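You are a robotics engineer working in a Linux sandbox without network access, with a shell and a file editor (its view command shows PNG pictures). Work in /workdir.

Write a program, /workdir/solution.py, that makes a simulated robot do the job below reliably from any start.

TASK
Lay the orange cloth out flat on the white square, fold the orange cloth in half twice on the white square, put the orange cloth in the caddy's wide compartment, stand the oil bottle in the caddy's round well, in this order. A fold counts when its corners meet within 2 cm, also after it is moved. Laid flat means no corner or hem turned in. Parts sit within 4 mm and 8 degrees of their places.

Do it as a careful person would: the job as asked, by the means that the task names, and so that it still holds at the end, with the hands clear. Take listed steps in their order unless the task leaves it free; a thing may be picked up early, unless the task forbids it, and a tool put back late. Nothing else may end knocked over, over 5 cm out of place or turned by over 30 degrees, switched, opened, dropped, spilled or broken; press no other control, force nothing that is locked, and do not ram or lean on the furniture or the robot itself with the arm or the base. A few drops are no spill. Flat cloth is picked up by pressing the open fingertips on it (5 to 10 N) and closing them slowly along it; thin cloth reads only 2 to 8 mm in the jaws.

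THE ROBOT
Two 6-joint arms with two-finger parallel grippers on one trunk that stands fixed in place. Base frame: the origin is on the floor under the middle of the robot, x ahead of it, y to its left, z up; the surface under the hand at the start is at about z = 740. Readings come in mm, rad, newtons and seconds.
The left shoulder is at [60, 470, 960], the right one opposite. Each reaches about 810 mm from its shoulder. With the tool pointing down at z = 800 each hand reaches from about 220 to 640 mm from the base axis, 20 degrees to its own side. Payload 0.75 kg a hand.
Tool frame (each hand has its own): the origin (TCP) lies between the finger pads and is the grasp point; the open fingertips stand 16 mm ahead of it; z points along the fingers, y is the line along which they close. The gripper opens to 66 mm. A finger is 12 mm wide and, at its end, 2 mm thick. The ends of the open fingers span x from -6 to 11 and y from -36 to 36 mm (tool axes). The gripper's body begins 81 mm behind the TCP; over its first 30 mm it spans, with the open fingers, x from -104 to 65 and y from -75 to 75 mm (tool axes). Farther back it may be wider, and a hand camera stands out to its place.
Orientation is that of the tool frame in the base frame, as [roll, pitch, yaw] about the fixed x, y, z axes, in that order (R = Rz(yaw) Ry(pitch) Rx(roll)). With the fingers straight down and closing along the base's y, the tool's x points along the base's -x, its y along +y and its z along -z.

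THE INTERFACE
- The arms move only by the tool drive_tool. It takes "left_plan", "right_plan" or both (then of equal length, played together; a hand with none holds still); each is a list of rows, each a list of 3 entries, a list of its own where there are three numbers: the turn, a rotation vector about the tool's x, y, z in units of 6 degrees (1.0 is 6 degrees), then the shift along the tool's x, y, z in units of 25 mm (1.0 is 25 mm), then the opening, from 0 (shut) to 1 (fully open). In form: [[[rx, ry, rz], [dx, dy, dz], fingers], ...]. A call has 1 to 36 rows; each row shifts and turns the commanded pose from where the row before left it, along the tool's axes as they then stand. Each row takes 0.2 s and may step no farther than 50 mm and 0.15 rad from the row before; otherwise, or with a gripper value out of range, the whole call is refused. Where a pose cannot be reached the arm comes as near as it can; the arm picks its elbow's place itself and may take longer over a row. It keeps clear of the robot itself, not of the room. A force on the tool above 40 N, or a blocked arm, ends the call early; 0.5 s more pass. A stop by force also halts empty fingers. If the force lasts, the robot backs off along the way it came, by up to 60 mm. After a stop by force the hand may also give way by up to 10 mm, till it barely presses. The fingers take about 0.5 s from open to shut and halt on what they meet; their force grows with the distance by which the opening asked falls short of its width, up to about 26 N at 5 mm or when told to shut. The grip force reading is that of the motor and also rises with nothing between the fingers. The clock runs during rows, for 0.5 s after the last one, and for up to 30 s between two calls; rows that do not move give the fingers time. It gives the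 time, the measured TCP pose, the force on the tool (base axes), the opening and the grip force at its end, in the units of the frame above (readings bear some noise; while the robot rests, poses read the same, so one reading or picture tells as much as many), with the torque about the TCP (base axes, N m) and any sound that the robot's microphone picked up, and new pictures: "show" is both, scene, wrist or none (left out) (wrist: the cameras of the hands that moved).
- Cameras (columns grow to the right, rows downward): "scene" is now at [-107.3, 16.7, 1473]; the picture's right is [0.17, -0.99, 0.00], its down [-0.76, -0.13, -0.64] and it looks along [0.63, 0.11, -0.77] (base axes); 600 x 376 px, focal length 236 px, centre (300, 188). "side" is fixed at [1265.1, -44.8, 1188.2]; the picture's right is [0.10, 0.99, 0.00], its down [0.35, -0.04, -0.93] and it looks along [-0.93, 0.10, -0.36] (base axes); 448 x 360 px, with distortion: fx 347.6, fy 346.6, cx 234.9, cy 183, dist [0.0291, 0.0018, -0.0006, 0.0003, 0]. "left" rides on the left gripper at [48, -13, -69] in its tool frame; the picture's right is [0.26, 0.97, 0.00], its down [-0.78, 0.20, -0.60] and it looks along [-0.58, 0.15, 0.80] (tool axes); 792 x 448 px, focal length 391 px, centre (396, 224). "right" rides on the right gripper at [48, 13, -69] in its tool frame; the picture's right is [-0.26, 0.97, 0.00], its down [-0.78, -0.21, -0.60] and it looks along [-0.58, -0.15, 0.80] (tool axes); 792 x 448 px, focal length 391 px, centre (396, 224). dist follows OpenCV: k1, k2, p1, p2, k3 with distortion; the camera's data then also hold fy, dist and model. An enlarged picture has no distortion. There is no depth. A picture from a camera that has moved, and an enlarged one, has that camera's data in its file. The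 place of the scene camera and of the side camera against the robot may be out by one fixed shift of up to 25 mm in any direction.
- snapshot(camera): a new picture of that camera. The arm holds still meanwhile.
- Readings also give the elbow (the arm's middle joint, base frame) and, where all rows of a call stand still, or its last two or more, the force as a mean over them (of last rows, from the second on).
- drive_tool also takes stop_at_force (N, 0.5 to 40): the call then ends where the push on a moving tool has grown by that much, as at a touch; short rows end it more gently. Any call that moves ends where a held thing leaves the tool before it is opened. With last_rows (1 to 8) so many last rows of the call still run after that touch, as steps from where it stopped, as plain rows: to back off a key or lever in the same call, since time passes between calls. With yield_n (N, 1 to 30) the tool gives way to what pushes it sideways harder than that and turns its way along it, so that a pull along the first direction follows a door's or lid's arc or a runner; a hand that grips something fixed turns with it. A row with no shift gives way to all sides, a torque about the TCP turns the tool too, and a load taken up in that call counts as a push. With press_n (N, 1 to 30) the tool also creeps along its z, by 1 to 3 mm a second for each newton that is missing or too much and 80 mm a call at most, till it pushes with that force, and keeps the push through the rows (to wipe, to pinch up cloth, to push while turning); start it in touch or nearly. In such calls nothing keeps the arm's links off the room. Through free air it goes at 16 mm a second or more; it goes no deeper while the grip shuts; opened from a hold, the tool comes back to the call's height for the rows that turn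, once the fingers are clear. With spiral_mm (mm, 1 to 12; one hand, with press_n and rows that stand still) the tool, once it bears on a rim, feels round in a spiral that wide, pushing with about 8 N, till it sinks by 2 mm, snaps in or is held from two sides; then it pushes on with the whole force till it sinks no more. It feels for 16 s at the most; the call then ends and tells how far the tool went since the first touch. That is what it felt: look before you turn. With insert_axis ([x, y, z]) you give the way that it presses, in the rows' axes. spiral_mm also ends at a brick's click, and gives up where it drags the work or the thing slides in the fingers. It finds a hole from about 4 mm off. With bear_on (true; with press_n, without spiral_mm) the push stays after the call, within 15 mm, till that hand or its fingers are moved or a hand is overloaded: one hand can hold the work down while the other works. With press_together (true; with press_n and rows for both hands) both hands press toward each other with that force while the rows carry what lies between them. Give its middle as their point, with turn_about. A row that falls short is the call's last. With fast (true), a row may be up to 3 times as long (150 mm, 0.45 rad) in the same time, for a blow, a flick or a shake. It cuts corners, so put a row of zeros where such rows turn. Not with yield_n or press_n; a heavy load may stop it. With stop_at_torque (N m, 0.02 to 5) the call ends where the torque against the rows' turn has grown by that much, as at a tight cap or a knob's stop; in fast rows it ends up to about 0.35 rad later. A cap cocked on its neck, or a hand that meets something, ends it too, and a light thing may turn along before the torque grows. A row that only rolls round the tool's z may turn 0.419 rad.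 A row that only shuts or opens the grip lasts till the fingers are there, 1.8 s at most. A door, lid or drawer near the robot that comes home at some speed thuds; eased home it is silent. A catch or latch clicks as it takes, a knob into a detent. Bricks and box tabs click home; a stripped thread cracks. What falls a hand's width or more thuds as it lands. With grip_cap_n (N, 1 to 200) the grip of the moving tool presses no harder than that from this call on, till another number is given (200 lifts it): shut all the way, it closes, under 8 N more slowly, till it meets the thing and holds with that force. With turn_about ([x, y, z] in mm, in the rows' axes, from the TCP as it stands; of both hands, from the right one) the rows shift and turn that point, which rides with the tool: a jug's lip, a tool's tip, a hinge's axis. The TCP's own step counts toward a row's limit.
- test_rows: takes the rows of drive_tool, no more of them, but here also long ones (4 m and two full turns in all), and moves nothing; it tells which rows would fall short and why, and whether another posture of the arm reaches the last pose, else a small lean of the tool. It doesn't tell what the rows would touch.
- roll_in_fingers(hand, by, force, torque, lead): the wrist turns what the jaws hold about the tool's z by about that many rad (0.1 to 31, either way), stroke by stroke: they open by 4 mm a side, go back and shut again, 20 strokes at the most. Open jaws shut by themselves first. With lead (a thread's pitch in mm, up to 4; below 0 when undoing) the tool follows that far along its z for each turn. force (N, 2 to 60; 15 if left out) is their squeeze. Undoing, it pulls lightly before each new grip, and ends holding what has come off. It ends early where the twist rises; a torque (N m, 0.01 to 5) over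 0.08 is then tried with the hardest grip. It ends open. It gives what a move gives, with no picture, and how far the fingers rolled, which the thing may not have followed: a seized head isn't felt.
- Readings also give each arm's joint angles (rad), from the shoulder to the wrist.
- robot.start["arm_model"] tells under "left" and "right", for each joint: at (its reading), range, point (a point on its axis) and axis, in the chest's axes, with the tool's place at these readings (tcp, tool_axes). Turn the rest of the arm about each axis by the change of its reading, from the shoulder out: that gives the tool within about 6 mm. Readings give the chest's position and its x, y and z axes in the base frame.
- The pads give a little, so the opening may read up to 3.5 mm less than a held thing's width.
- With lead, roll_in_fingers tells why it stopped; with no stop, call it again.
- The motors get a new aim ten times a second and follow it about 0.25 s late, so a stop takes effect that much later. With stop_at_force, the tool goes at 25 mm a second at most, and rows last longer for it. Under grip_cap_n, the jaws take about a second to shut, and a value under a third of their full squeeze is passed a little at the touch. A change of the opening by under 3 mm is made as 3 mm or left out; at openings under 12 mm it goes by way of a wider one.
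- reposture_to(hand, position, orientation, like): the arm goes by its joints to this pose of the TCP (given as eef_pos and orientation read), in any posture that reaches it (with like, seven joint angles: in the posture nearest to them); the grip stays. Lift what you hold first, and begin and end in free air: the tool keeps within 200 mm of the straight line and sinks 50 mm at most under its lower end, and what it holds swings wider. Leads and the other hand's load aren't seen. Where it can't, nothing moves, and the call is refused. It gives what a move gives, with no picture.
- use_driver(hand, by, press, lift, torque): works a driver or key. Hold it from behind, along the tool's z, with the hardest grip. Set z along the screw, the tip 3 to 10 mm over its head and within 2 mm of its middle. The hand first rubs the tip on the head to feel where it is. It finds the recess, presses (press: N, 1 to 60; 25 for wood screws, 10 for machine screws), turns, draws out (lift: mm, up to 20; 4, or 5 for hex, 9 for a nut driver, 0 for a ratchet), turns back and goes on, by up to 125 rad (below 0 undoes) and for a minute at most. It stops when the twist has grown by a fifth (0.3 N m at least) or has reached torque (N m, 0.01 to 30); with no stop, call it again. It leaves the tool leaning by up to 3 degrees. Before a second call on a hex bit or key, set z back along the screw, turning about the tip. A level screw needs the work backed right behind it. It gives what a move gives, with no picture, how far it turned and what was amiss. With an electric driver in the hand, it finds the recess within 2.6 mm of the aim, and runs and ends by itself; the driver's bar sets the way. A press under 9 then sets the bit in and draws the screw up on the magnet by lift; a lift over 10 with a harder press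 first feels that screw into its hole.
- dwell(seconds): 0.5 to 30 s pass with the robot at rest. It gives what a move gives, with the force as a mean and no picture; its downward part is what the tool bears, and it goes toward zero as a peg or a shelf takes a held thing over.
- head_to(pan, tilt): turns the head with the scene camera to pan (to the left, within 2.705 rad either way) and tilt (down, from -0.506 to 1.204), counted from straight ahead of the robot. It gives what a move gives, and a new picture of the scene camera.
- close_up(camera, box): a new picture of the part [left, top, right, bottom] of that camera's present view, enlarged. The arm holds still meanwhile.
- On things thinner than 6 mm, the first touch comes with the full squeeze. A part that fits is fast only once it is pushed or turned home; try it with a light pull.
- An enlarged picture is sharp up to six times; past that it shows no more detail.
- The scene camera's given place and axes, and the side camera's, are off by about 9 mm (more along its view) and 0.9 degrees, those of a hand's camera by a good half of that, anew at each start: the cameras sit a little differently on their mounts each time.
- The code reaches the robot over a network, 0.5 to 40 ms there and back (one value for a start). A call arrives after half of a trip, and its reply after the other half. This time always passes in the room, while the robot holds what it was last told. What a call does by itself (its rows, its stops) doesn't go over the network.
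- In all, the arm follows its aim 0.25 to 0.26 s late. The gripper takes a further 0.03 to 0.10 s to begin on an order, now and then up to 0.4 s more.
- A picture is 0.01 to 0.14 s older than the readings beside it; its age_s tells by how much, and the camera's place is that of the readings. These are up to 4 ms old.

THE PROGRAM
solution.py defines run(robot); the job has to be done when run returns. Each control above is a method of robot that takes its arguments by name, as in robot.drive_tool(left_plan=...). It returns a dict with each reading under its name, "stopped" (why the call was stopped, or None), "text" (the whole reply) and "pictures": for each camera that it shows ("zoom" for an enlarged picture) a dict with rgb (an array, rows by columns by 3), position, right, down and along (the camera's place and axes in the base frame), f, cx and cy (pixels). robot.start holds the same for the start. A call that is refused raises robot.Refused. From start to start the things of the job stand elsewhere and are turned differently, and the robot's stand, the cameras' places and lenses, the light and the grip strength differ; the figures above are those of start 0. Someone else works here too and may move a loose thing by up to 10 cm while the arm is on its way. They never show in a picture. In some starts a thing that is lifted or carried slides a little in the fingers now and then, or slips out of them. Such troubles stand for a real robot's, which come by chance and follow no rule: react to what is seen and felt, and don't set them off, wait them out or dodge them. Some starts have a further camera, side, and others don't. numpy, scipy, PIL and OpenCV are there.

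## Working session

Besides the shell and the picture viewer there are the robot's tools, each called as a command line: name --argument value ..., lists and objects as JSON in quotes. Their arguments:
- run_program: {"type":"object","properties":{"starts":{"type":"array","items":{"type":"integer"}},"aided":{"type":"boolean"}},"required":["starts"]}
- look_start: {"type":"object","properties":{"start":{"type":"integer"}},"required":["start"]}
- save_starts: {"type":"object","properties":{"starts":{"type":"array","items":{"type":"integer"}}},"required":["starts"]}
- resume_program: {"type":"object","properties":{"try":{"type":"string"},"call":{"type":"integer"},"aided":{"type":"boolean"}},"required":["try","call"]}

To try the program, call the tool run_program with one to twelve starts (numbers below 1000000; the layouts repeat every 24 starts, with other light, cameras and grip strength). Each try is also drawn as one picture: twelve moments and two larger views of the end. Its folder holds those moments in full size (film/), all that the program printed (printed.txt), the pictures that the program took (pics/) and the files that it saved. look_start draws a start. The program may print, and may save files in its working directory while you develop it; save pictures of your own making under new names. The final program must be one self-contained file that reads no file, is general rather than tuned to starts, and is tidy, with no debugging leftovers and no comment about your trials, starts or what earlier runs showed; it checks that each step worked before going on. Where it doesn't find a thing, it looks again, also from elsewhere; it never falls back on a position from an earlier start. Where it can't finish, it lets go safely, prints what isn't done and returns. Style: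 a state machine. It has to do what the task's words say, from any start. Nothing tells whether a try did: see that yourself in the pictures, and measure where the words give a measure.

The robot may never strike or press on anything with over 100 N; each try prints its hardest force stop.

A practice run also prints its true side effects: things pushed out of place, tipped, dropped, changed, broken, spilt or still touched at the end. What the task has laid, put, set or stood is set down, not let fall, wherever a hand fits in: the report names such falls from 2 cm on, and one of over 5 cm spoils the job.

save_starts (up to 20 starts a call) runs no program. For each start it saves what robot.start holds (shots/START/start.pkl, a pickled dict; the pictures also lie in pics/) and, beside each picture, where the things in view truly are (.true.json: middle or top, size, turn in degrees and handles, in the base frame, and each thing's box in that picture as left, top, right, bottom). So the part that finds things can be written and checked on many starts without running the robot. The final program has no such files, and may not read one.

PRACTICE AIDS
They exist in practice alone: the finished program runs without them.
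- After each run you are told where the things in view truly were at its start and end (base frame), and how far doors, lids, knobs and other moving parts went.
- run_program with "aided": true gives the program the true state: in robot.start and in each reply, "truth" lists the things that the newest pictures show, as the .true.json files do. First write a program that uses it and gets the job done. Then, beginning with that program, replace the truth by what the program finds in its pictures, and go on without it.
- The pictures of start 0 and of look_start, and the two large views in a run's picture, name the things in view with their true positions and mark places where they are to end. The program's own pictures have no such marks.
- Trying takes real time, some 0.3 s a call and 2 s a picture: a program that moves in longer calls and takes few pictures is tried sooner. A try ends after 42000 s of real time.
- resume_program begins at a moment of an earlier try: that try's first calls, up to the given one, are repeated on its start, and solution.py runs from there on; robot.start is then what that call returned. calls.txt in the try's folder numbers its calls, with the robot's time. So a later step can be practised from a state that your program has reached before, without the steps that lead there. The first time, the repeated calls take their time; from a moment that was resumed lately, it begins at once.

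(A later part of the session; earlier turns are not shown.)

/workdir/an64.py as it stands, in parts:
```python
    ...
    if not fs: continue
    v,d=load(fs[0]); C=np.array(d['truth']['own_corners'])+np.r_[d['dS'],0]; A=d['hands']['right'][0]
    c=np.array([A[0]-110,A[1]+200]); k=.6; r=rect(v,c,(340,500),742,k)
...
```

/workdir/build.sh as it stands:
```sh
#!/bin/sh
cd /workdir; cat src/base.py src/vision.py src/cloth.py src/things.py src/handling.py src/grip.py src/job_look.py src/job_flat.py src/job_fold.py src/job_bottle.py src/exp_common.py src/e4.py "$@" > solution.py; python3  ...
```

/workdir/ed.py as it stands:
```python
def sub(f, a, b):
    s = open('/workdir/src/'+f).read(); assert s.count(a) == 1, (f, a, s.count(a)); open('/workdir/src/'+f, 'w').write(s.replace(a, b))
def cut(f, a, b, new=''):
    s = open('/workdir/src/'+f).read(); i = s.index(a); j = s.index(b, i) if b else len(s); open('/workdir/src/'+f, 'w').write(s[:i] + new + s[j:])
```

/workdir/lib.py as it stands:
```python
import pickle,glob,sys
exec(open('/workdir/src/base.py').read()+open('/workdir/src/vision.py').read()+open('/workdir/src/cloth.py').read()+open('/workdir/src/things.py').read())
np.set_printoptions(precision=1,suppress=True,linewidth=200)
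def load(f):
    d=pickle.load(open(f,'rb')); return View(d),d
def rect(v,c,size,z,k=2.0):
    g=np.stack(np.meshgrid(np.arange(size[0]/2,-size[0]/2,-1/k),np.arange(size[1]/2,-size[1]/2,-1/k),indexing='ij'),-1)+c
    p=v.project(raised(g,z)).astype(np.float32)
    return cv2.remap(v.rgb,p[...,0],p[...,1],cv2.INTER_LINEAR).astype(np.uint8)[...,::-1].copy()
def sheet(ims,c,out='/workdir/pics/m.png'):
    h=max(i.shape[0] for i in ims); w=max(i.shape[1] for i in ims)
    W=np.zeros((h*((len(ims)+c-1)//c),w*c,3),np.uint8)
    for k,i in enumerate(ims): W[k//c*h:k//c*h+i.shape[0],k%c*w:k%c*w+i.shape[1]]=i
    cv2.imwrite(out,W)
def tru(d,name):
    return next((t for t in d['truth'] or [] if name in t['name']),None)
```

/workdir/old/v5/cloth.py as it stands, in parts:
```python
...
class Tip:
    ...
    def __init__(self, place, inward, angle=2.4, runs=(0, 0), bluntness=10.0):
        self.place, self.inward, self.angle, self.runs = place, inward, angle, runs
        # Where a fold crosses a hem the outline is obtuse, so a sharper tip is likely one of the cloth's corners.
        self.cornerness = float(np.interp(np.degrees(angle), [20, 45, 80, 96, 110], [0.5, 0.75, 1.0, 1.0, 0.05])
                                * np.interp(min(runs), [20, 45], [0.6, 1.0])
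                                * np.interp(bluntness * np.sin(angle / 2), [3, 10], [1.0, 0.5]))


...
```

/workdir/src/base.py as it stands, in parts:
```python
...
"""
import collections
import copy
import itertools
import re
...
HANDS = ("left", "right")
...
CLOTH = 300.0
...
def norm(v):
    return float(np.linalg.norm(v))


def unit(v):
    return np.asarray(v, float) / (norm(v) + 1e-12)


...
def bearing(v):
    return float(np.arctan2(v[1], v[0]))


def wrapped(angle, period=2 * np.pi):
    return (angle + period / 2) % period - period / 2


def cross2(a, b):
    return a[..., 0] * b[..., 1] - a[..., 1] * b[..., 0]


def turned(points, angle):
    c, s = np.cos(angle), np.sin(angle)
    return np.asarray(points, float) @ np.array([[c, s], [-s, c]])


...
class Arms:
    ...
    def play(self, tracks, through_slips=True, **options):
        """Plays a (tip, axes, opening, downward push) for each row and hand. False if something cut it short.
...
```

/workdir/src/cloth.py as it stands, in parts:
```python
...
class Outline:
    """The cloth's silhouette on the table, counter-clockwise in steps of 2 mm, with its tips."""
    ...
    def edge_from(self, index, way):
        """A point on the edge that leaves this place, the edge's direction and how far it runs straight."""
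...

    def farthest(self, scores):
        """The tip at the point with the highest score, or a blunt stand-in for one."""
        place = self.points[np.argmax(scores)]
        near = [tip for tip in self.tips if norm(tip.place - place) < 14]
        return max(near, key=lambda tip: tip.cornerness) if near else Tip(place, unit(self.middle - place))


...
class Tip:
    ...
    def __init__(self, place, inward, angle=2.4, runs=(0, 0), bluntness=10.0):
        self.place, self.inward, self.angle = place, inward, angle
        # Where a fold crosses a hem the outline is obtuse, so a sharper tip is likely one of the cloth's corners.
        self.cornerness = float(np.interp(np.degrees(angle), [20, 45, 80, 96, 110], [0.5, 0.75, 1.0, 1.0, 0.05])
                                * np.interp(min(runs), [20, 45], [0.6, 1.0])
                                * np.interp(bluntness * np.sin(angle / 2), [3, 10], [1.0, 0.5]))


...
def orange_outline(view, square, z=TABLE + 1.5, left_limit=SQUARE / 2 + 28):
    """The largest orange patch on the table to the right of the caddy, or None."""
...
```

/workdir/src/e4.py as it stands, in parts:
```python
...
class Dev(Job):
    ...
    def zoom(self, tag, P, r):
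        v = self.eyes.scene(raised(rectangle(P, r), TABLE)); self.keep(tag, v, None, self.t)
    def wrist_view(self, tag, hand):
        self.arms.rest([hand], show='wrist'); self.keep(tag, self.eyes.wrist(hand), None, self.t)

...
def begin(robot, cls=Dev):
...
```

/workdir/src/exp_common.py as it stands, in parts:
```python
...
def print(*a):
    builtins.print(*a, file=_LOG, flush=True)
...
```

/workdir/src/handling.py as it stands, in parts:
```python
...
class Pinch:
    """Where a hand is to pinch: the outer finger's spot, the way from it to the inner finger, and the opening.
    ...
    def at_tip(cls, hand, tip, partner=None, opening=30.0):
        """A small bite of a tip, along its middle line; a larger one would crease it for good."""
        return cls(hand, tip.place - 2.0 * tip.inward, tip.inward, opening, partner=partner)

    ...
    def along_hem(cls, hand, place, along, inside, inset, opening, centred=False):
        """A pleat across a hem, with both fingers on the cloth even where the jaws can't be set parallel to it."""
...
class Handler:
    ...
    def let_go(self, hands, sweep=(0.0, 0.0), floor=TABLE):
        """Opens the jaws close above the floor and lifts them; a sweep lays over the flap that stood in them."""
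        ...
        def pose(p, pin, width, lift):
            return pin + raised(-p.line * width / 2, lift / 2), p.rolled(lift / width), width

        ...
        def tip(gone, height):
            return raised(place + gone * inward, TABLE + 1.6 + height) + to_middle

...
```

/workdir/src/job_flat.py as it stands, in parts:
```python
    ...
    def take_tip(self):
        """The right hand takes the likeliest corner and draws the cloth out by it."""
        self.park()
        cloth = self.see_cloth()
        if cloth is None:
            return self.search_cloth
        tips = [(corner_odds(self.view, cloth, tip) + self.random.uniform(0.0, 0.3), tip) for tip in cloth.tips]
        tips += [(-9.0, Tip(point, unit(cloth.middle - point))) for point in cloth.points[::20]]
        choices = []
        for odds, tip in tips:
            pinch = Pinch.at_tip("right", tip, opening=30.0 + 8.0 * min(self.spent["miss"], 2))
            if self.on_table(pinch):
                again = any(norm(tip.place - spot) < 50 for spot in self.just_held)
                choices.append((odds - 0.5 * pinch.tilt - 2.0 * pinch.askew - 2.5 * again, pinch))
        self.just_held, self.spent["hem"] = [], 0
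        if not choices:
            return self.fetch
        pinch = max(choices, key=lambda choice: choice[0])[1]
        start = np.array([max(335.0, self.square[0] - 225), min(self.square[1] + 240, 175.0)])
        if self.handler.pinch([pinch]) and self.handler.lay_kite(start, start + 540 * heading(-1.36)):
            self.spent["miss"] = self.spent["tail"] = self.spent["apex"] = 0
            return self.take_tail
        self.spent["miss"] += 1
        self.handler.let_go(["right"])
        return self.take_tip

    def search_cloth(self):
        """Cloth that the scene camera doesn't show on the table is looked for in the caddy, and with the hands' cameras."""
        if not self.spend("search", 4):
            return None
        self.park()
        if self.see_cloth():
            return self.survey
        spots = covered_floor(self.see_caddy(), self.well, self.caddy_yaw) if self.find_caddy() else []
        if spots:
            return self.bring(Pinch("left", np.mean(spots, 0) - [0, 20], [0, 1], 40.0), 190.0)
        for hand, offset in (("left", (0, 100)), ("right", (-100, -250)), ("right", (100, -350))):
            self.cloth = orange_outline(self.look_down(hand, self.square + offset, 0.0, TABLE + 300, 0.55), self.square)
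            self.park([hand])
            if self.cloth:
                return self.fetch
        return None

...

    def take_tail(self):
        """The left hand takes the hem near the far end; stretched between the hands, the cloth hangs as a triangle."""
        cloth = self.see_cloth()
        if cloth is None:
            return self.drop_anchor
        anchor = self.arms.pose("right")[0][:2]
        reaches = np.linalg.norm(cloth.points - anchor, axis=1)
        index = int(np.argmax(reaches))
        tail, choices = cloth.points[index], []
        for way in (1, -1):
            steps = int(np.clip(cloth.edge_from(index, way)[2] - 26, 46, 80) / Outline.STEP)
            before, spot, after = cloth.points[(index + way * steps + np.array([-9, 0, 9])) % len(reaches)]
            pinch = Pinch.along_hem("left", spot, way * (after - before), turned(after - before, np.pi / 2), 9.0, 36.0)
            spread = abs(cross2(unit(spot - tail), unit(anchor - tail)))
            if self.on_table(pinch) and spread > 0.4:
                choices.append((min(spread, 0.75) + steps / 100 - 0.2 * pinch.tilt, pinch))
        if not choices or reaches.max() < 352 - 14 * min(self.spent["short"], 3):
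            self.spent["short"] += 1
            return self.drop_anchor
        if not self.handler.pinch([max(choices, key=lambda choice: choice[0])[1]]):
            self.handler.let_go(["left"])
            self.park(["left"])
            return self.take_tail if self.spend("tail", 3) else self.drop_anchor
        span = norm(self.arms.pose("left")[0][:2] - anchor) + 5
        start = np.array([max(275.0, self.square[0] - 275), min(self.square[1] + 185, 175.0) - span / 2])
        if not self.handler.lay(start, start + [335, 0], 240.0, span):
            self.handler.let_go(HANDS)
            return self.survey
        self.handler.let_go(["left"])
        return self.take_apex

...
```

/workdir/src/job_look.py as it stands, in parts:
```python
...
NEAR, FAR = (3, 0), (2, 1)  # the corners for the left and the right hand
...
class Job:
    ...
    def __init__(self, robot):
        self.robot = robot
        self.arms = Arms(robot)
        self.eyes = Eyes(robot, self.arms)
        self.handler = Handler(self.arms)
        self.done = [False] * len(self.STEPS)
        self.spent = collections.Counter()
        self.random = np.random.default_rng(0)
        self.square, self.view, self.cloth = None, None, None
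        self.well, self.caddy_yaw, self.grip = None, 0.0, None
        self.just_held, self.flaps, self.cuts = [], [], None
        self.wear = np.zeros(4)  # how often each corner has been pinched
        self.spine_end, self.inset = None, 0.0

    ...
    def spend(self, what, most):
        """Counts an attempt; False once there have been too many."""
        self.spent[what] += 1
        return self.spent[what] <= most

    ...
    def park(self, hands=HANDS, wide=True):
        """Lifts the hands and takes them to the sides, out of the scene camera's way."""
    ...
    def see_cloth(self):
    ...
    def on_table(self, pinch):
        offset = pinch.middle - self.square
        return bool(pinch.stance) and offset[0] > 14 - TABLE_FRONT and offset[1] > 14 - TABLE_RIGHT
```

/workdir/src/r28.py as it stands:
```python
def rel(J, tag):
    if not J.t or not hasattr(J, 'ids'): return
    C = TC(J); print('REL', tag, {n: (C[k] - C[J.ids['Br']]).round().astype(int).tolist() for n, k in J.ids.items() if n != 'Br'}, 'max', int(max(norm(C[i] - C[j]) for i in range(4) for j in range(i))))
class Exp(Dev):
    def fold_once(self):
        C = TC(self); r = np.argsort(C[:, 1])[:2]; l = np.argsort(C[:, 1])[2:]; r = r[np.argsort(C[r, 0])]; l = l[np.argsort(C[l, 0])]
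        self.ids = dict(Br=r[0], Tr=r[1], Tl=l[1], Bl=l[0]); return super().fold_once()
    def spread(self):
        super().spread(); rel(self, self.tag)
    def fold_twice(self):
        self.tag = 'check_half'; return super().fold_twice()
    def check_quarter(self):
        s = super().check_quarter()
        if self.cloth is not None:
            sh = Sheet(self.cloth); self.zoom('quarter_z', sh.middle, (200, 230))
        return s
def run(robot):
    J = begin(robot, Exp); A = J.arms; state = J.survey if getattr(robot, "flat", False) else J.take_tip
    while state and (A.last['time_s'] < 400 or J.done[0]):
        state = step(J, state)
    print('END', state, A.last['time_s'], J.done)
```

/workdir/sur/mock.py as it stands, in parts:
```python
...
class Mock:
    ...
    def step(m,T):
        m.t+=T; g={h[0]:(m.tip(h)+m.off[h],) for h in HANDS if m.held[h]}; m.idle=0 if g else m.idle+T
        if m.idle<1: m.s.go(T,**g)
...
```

View /workdir/pics/m.png

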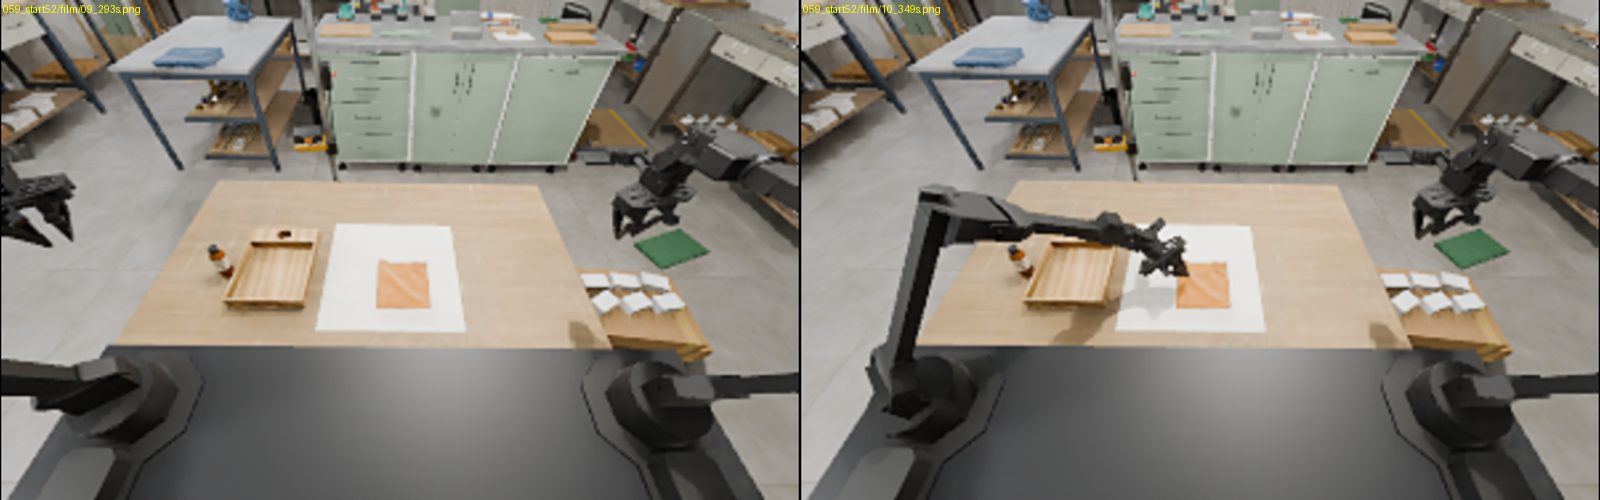

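```bash
cd /workdir && sed -n '/^def rough_square/,$p' src/vision.py; sed -n '/^def joint_lag/,/^class Arms/p' src/base.py | head -40
```

```text
def rough_square(view):
    """The middle of the square from its far and side edges (the robot may hide the near one), or None."""
    step = 5.0
    grid = np.stack(np.meshgrid(np.arange(150, 950, step), np.arange(-500, 500, step), indexing="ij"), -1)
    pixels = view.project(raised(grid, TABLE))
    blue = np.log(sample(view.rgb[..., 2], pixels) + 10)
    half, contrasts = SQUARE / 2 / step, []
    for size, outward in (((4, 56), (1, 0)), ((56, 4), (0, 1)), ((56, 4), (0, -1))):
        band = ndimage.uniform_filter(blue, size, mode="nearest")
        inner, outer = (ndimage.shift(band, -np.multiply(outward, half + d), order=0, mode="nearest") for d in (-3, 3))
        contrasts.append(np.minimum(inner - outer, 0.8))
    score = np.min(contrasts, 0) + 0.2 * np.mean(contrasts, 0)
    best = np.unravel_index(np.argmax(score), score.shape)
    return grid[best] if np.min(contrasts, 0)[best] > 0.06 else None


def finger_corners(views):
    """The pixels of the open fingertips' top corners, from what stays dark in all of a hand's pictures."""
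    grey = np.max([view.rgb.mean(2) for view in views], 0)
    rows, columns = np.indices(grey.shape)
    corners = []
    for expected in views[0].project(FINGER_CORNERS):
        window = np.hypot(columns - expected[0], rows - expected[1]) < 85
        dark = window & (grey < 0.45 * np.percentile(grey[window], 80))
        labels, count = ndimage.label(cv2.morphologyEx(dark.astype(np.uint8), cv2.MORPH_OPEN, np.ones((3, 3))))
        if not count:
            return None
        pixels = np.argwhere(labels == 1 + np.argmax(np.bincount(labels.ravel())[1:]))[:, ::-1]
        height = pixels @ unit((0.5 * np.sign(views[0].centre[0] - expected[0]), -1))
        corners.append(pixels[height > height.max() - 1.5].mean(0))
        if norm(corners[-1] - expected) > 75:
            return None
    return np.array(corners)


def robust_fit(misfit, spread, start=None, scales=(20.0, 3.0, 0.7)):
    """Least squares that shrugs off stray points; spread is how far each unknown is expected to stray."""
    x = np.zeros(len(spread)) if start is None else start
    for scale in scales:
        def residuals(x):
            off = misfit(x)
            return np.concatenate([np.sign(off) * scale * np.sqrt(np.log1p((off / scale) ** 2)), x / spread])
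        x = optimize.least_squares(residuals, x, x_scale=spread, method="lm", max_nfev=25 * len(x), ftol=1e-4).x
    return x


class Eyes:
    """Takes pictures and gives them the true places of their cameras."""

    CAMERA_SPREAD = np.array([12.0, 12.0, 16.0, 0.015, 0.015, 0.015])
    ARM_SPREAD = np.array([0.02, 0.008, 0.008, 0.06, 0.03, 0.05, 5.0, 5.0, 5.0, 0.01, 0.01, 0.01])

    def __init__(self, robot, arms):
        self.robot, self.arms = robot, arms
        self.whole = None
        self.mount = {hand: np.zeros(6) for hand in HANDS}

    def turn_head(self, pan, tilt):
        self.arms.last = self.robot.head_to(pan=pan, tilt=tilt)
        self.whole = View(self.arms.last["pictures"]["scene"])

    def scene(self, points):
        """A close-up of the scene camera that takes in these points."""
        pixels = self.whole.project(points)
        low = np.clip(np.floor(pixels.min(0)), 0, self.whole.size - 20)
        high = np.clip(np.ceil(pixels.max(0)), low + 20, self.whole.size)
        reply = self.robot.close_up(camera="scene", box=[int(v) for v in (*low, *high)])
        return View(reply["pictures"]["zoom"]).placed(self.whole.position, self.whole.axes)

    def raw_wrist(self, hand):
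        """The hand's picture of the last call, with the camera's place in the tool frame and the read pose."""
        view = View(self.arms.last["pictures"][hand])
        tip, axes = self.arms.reading(hand)
        local = view.placed(axes.T @ (view.position - tip), axes.T @ view.axes)
        return local, (tip, axes), joint_lines(hand, tip, axes)

    @staticmethod
    def mounted(local, mount):
        return local.placed(local.position + mount[:3], spin(mount[3:]) @ local.axes)

    def true_wrist(self, shot, errors):
        local, pose, lines = shot
        local = self.mounted(local, errors[6:])
        tip, axes = displaced(lines, errors[:6], *pose)
        return local.placed(tip + axes @ local.position, axes @ local.axes)

    def wrist(self, hand):
        return self.true_wrist(self.raw_wrist(hand), np.concatenate([self.arms.offsets[hand], self.mount[hand]]))

    def calibrate(self, middle, scene, shots):
        """Fits the square's place, the joints' offsets and the cameras' mounts to the square's rim.

        Gives the square's middle, or None if the pictures don't agree.
        """
        fingers = {hand: finger_corners([shot[0] for shot in shots[hand]]) for hand in HANDS}
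        spread = np.concatenate([[100.0, 100.0, 0.1], self.CAMERA_SPREAD, self.ARM_SPREAD, self.ARM_SPREAD])

        def unpack(x):
            errors = dict(zip(HANDS, (x[9:21], x[21:33])))
            views = [scene.placed(scene.position + x[3:6], spin(x[6:9]) @ scene.axes)]
            views += [self.true_wrist(shot, errors[hand]) for hand in HANDS for shot in shots[hand]]
            return middle + x[:2], x[2], errors, views

        def misfit(x):
            centre, yaw, errors, views = unpack(x)
            parts = [rim_misfit(view, rim, centre, yaw) * (2.0 if view is views[0] else 0.4)
                     for view, rim in zip(views, rims)]
            for hand in HANDS:
                if fingers[hand] is not None:
                    seen = self.mounted(shots[hand][0][0], errors[hand][6:]).project(FINGER_CORNERS)
                    parts.append(np.repeat((seen - fingers[hand]).ravel() * 0.15, 16))
            return np.concatenate(parts)

        x = np.zeros(len(spread))
        for slack, scales in ((90.0, (20.0, 3.0)), (25.0, (3.0, 0.7))):
            centre, _, _, views = unpack(x)
            rims = [square_rim(view, centre, slack) for view in views]
            x = robust_fit(misfit, spread, x, scales)
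        centre, yaw, errors, views = unpack(x)
        fits = [len(rim) > 40 and np.median(np.abs(rim_misfit(view, rim, centre, yaw))) < 2.0
                for view, rim in zip(views, rims)]
        good = [sum(fits[1:1 + len(shots["left"])]), sum(fits[1 + len(shots["left"]):])]
        if not fits[0] or min(good) < 3:
            return None
        self.whole = self.whole.placed(views[0].position, views[0].axes)
        for hand in HANDS:
            self.arms.offsets[hand], self.mount[hand] = errors[hand][:6], errors[hand][6:]
        return centre
def joint_lag(lines, tip, axes, trend, push):
    """How far each joint rests from its command: by weight, by friction against its trend (-1 to 1) and by a push down."""
    load = levers(lines, tip - 120 * axes[:, 2]) / 500
    return SAG * load - trend * (FRICTION + LOADED_FRICTION * load) - push * COMPLIANCE * levers(lines, tip)


class Arms:
```

```bash
cd /workdir
mkdir -p old/v12 && cp src/{base,vision,cloth,things,handling,grip,job_look,job_flat,job_fold,job_bottle,main}.py old/v12/ && head -20 src/base.py && python3 - <<'EOF'
from ed import *
sub('cloth.py', '''    def farthest(self, scores):''', '''    def whole_hems(self):
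        """Pairs of square tips that face each other a side's length apart, the best first.

        Seen from the second tip toward the first, the cloth lies on the right.
        """
        hems = []
        for left, right in itertools.permutations(self.tips, 2):
            line = left.place - right.place
            slants = [wrapped(bearing(tip.inward) - bearing(line) + angle) for tip, angle in ((left, 0.75 * np.pi), (right, 0.25 * np.pi))]
            flaw = max(abs(norm(line) - CLOTH + 4) / 30, *np.abs(slants) / 0.4, *(2 - 2 * tip.cornerness for tip in (left, right)),
                       *(abs(tip.angle - np.pi / 2) / 0.45 for tip in (left, right)))
            if flaw < 1:
                hems.append((flaw, left, right))
        return [hem[1:] for hem in sorted(hems, key=lambda hem: hem[0])]

    def farthest(self, scores):''')
sub('base.py', "import collections\n", "import collections\nimport itertools\n")
EOF
cat > an65.py <<'EOF'
# an65.py: whole_hems against the truth on saved views
from lib import *
import collections
st=collections.Counter(); ims=[]
for f in sorted(glob.glob('runs/05[0678]_start*/v*_take_apex.pkl')+glob.glob('runs/05[0678]_start*/v*_take_tail.pkl')+glob.glob('runs/05[0678]_start*/v*_take_tip.pkl')+glob.glob('runs/05[0678]_start*/v*_survey.pkl')):
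    v,d=load(f); o=orange_outline(v,d['square']); tag=f.split('_',2)[2][:-4]
    if o is None or o.area>.93*9e4: continue
    C=(np.array(d['truth']['own_corners'])+np.r_[d['dS'],0])[:,:2]; H=o.whole_hems(); st[tag,'n']+=1
    for h in H[:1]:
        k=[np.linalg.norm(C-t.place,axis=1) for t in h]; ok=max(x.min() for x in k)<14 and (k[0].argmin()-k[1].argmin())%2==1
        st[tag,'ok' if ok else 'false']+=1
        if not ok or tag=='take_tail':
            c=o.middle; r=rect(v,c,(380,500),742,.55); P=lambda p:(int(.55*(250-(p[1]-c[1]))),int(.55*(190-(p[0]-c[0]))))
            for p in C: cv2.circle(r,P(p),3,(0,0,255),-1)
            cv2.line(r,P(h[0].place),P(h[1].place),(255,0,0),1); cv2.putText(r,f[5:8]+f[14:-4]+' %s'%ok,(2,12),0,.42,(255,0,0),1); ims.append(r)
print(sorted(st.items())); sheet(ims,6)
EOF
python3 an65.py
```

```text
"""Lay a cloth flat, fold it twice, put it in a caddy and stand a bottle in the caddy's well.

Lengths are in mm and angles in rad, in the base frame. A pose is (tip, axes): the point between
the fingertips and the tool's axes as columns.
"""
import collections
import copy
import itertools
import re

import cv2
import numpy as np
from scipy import ndimage, optimize
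from scipy.spatial.transform import Rotation

HANDS = ("left", "right")
SIDE = {"left": 1.0, "right": -1.0}
OTHER = {"left": "right", "right": "left"}
SHOULDER = {hand: np.array([60.0, 470.0 * SIDE[hand], 960.0]) for hand in HANDS}
UPPER_ARM, FOREARM, WRIST_TO_TIP, TCP_TO_TIP = 305.9, 300.0, 216.0, 16.0
[(('survey', 'false'), 8), (('survey', 'n'), 84), (('survey', 'ok'), 23), (('take_apex', 'false'), 5), (('take_apex', 'n'), 64), (('take_apex', 'ok'), 13), (('take_tail', 'false'), 7), (('take_tail', 'n'), 110), (('take_tail', 'ok'), 10), (('take_tip', 'false'), 5), (('take_tip', 'n'), 126), (('take_tip', 'ok'), 2)]
```

View /workdir/pics/m.png

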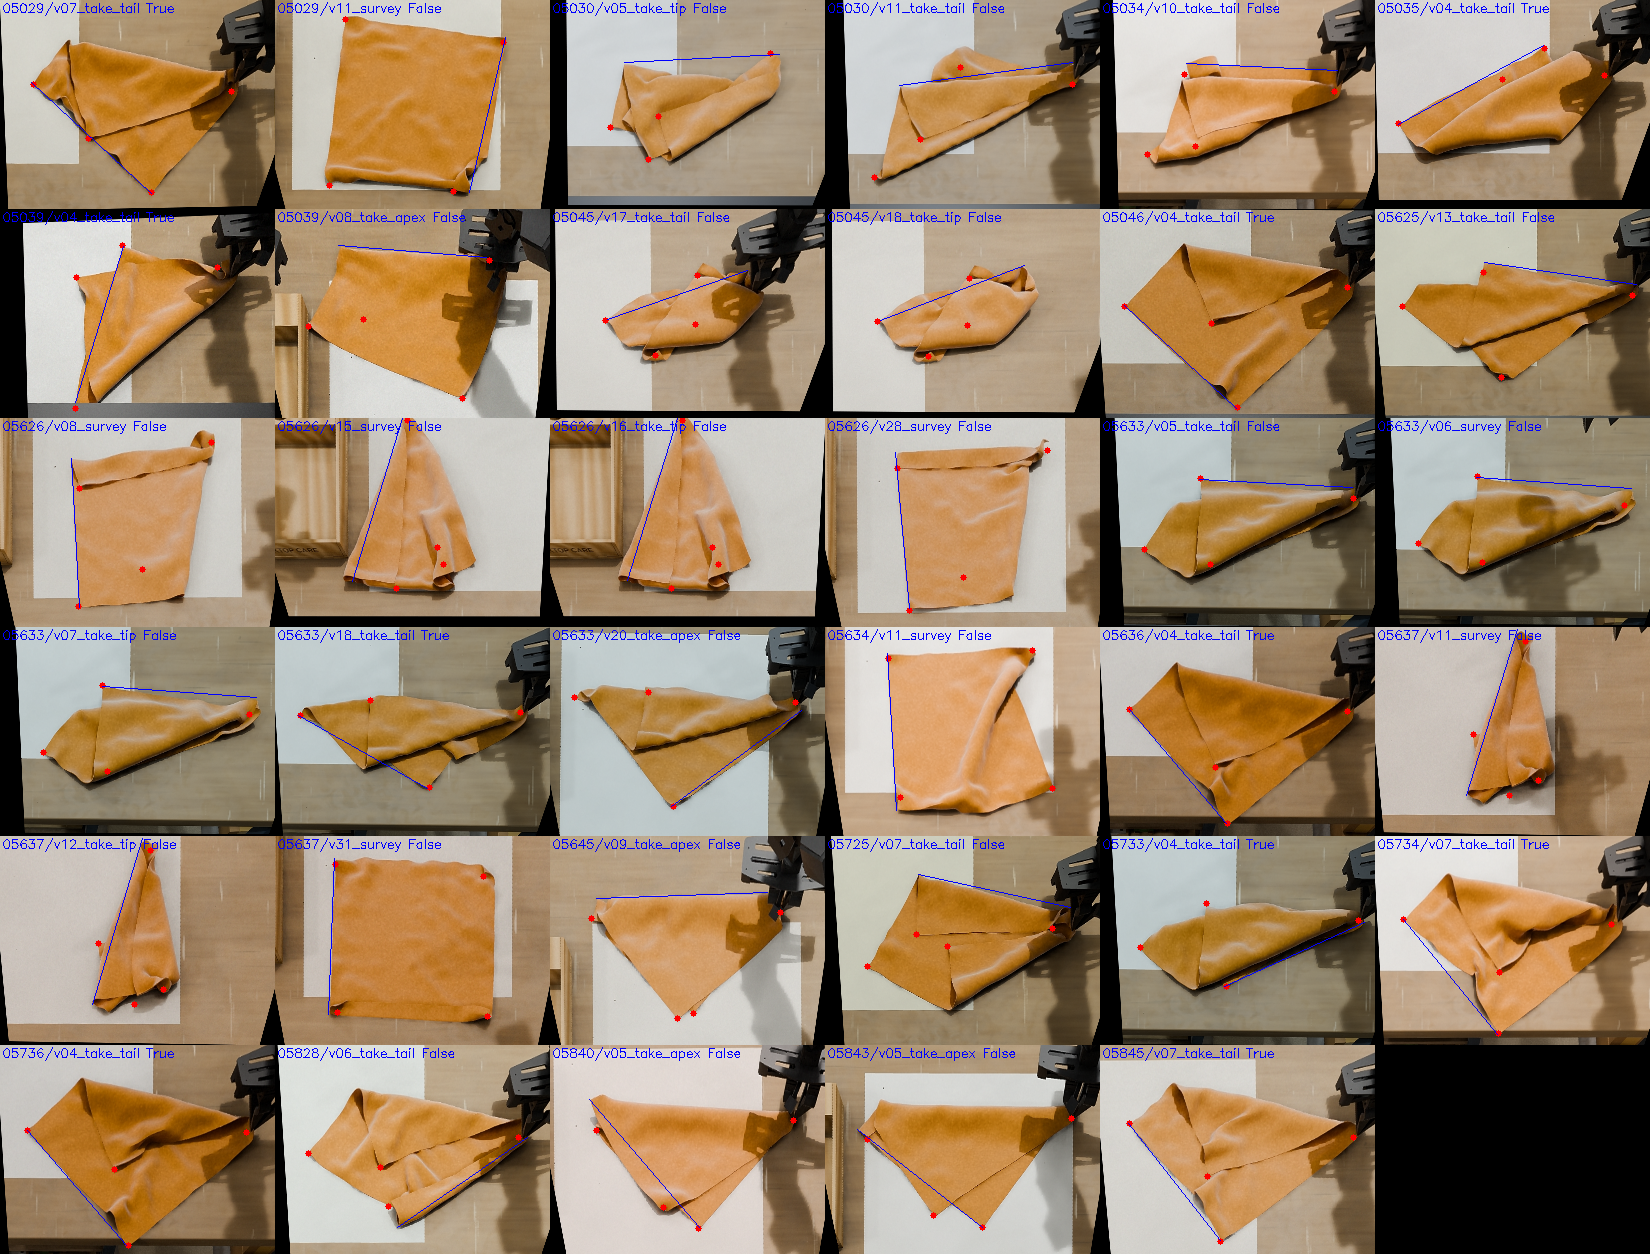

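```bash
cd /workdir && python3 - <<'EOF'
from ed import *
sub('cloth.py', "        self.place, self.inward, self.angle = place, inward, angle\n", "        self.place, self.inward, self.angle, self.runs = place, inward, angle, runs\n")
sub('job_look.py', "        self.just_held, self.flaps, self.cuts = [], [], None\n", "        self.just_held, self.flaps, self.cuts, self.hem = [], [], None, None\n")
sub('job_flat.py', """            pinch = Pinch.at_tip("right", tip, opening=30.0 + 8.0 * min(self.spent["miss"], 2))
""", """            pinch = self.anchor_pinch(tip)
""")
sub('job_flat.py', '''    def search_cloth(self):''', '''    def anchor_pinch(self, tip):
        return Pinch.at_tip("right", tip, opening=30.0 + 8.0 * min(self.spent["miss"], 2))

    def search_cloth(self):''')
cut('job_flat.py', "    def take_tail(self):", "        span = norm(self.arms.pose(\"left\")[0][:2] - anchor) + 5", '''    def free_hem(self):
        """Pinches for the two corners of a whole hem that faces the robot, well away from the held tip; or None."""
        for left, right in self.cloth.whole_hems():
            pinches = [Pinch.at_tip("left", left, right.place), Pinch.at_tip("right", right, left.place)]
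            if (0.3 < bearing(left.place - right.place) < 2.0 and norm(right.place - self.arms.pose("right")[0][:2]) > 150
                    and all(map(self.on_table, pinches))):
                return pinches
        return None

    def take_free_hem(self):
        self.handler.let_go(["right"])
        if not self.handler.pinch(self.hem):
            self.handler.let_go(HANDS)
            return self.survey
        self.wear = self.wear.mean() + np.array([1, 1, 0, 1])
        return self.lay_away

    def take_tail(self):
        """The left hand takes the hem near the far end; stretched between the hands, the cloth hangs in two flaps.

        Taken by its near hem, it is laid down with the larger flap underneath, whose corners then lie flat.
        """
        cloth = self.see_cloth()
        if cloth is None:
            return self.drop_anchor
        self.hem = self.free_hem()
        if self.hem:
            return self.take_free_hem
        anchor = self.arms.pose("right")[0][:2]
        reaches = np.linalg.norm(cloth.points - anchor, axis=1)
        index = int(np.argmax(reaches))
        tail, choices = cloth.points[index], []
        for way in (1, -1):
            steps = int(np.clip(cloth.edge_from(index, way)[2] - 20, 76, 96) / Outline.STEP)
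            before, spot, after = cloth.points[(index + way * steps + np.array([-9, 0, 9])) % len(reaches)]
            pinch = Pinch.along_hem("left", spot, way * (after - before), turned(after - before, np.pi / 2), 9.0, 36.0)
            spread = abs(cross2(unit(spot - tail), unit(anchor - tail)))
            if self.on_table(pinch) and spread > 0.3:
                choices.append((min(spread, 0.6) + 0.25 * (way > 0) - 0.2 * pinch.tilt, pinch))
        if not choices or reaches.max() < 340 - 12 * min(self.spent["short"], 3):
            self.spent["short"] += 1
            return self.drop_anchor
        if not self.handler.pinch([max(choices, key=lambda choice: choice[0])[1]]):
            self.handler.let_go(["left"])
            self.park(["left"])
            return self.take_tail if self.spend("tail", 3) else self.drop_anchor
''')
sub('job_flat.py', "min(self.square[1] + 185, 175.0) - span / 2])", "min(self.square[1] + 120, 150.0) - span / 2])")
sub('job_flat.py', "start + [335, 0], 240.0, span)", "start + [335, 0], 248.0, span)")
sub('job_flat.py', """            return self.drop_anchor
        anchor = self.arms.pose("right")[0][:2]
        apex =""", """            return self.drop_anchor
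        self.hem = self.free_hem()
        if self.hem:
            return self.take_free_hem
        anchor = self.arms.pose("right")[0][:2]
        apex =""")
EOF
cat > src/r42.py <<'EOF'
class Exp3(Exp):
    def anchor_pinch(self, tip):
        if not self.var % 2: return super().anchor_pinch(tip)
        along = turned(tip.inward, tip.angle / 2 * (1 if tip.runs[1] > tip.runs[0] else -1))
        return Pinch.along_hem('right', tip.place + 50 * along, along, tip.inward, 9.0, 36.0)
    def take_spine(self):
        H = self.handler; play = self.arms.play
        if self.spent['spine'] < 3:
            def spy(tracks, **k):
                if len(tracks.get('left', ())) == 7 and tracks['left'][-1][2] == 0:
                    self.arms.play = play; self.wrist_view('scoop', 'left')
                    if 'side' in self.robot.start['pictures']:
                        r = zoom(self.robot, 'side', self.robot.start['pictures']['side'], self.arms.pose('left')[0], 70); cv2.imwrite(f'a{self.n:02d}_sidescoop.jpg', r['pictures']['zoom']['rgb'][..., ::-1])
                return play(tracks, **k)
            self.arms.play = spy
        s = super().take_spine(); self.arms.play = play
        return s
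def run(robot):
    J = begin(robot, Exp3); A = J.arms; state = J.survey if getattr(robot, "flat", False) else J.take_tip
    print('VAR', J.var % 2)
    while state and (A.last['time_s'] < 330 or J.done[0]) and not J.done[2] and J.spent['spine'] < 6:
        state = step(J, state)
    print('END', state, A.last['time_s'], J.done)
EOF
python3 - <<'EOF'
from lib import *
# check which way is the near hem
import glob
n=0
for f in sorted(glob.glob('runs/057_start*/v*_take_tail.pkl'))[:6]:
    v,d=load(f); o=orange_outline(v,d['square']); a=d['hands']['right'][0][:2]; i=int(np.argmax(np.linalg.norm(o.points-a,axis=1)))
    print(o.points[i], o.points[(i+40)%len(o.points)]-o.points[i], [round(o.edge_from(i,w)[2]) for w in (1,-1)])
EOF
./build.sh src/r28.py src/r42.py; (timeout 280 python3 sur/mock.py 3 2>&1 | tail -5; grep '^##' sur/out3/log.txt | tr '\n' ' ')
```

```text
[343.8 -28.4] [-45.8 -65.4] [138, 124]
[305.3 -18.4] [-30.9 -71.8] [82, 158]
[403.1 -17.4] [-56.1 -56.2] [80, 144]
[381.2  11.2] [-40.7 -68.3] [168, 198]
[427.3 -23.2] [-45.3 -44. ] [62, 50]
[376.   53.8] [-47.1 -63.9] [126, 52]
done 3 331.99999999999216 142
## find_square 0 call 2 ## take_tip 1.9 call 4 ## take_tail 17.099999999999977 call 13 ## drop_anchor 17.099999999999977 call 15 ## take_tip 18.99999999999997 call 16 ## take_tail 35.69999999999998 call 26 ## take_apex 51.20000000000015 call 36 ## drop_anchor 52.90000000000017 call 39 ## take_tip 54.80000000000019 call 40 ## take_tail 72.70000000000039 call 50 ## take_apex 88.20000000000056 call 60 ## lay_toward 96.40000000000065 call 66 ## survey 125.20000000000101 call 73 ## take_hem 129.10000000000102 call 76 ## lay_away 136.2000000000007 call 79 ## survey 145.4000000000003 call 84 ## smooth_corners 147.7000000000002 call 87 ## survey 153.69999999999996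 call 91 ## fold_once 155.3999999999999 call 94 ## fold_twice 169.9999999999993 call 103 ## pat_corner 181.29999999999873 call 108 ## check_quarter 195.4999999999981 call 116 ## take_spine 195.4999999999981 call 119 ## check_quarter 207.39999999999762 call 127 ## take_spine 211.09999999999744 call 131 ## check_quarter 222.99999999999696 call 139 ## take_spine 226.69999999999678 call 143 ## check_quarter 238.3999999999963 call 151 ## survey 242.09999999999613 call 155 ## take_tip 244.39999999999603 call 158 ## take_tail 261.2999999999953 call 168 ## drop_anchor 261.2999999999953 call 170 ## take_tip 263.1999999999952 call 171 ## take_tail 279.6999999999945 call 181 ## drop_anchor 279.6999999999945 call 183 ## take_tip 281.5999999999944 call 184 ## take_tail 298.29999999999364 call 194 ## drop_anchor 298.29999999999364 call 196 ## take_tip 300.19999999999357 call 197 ## take_tail 316.49999999999284 call 207 
```

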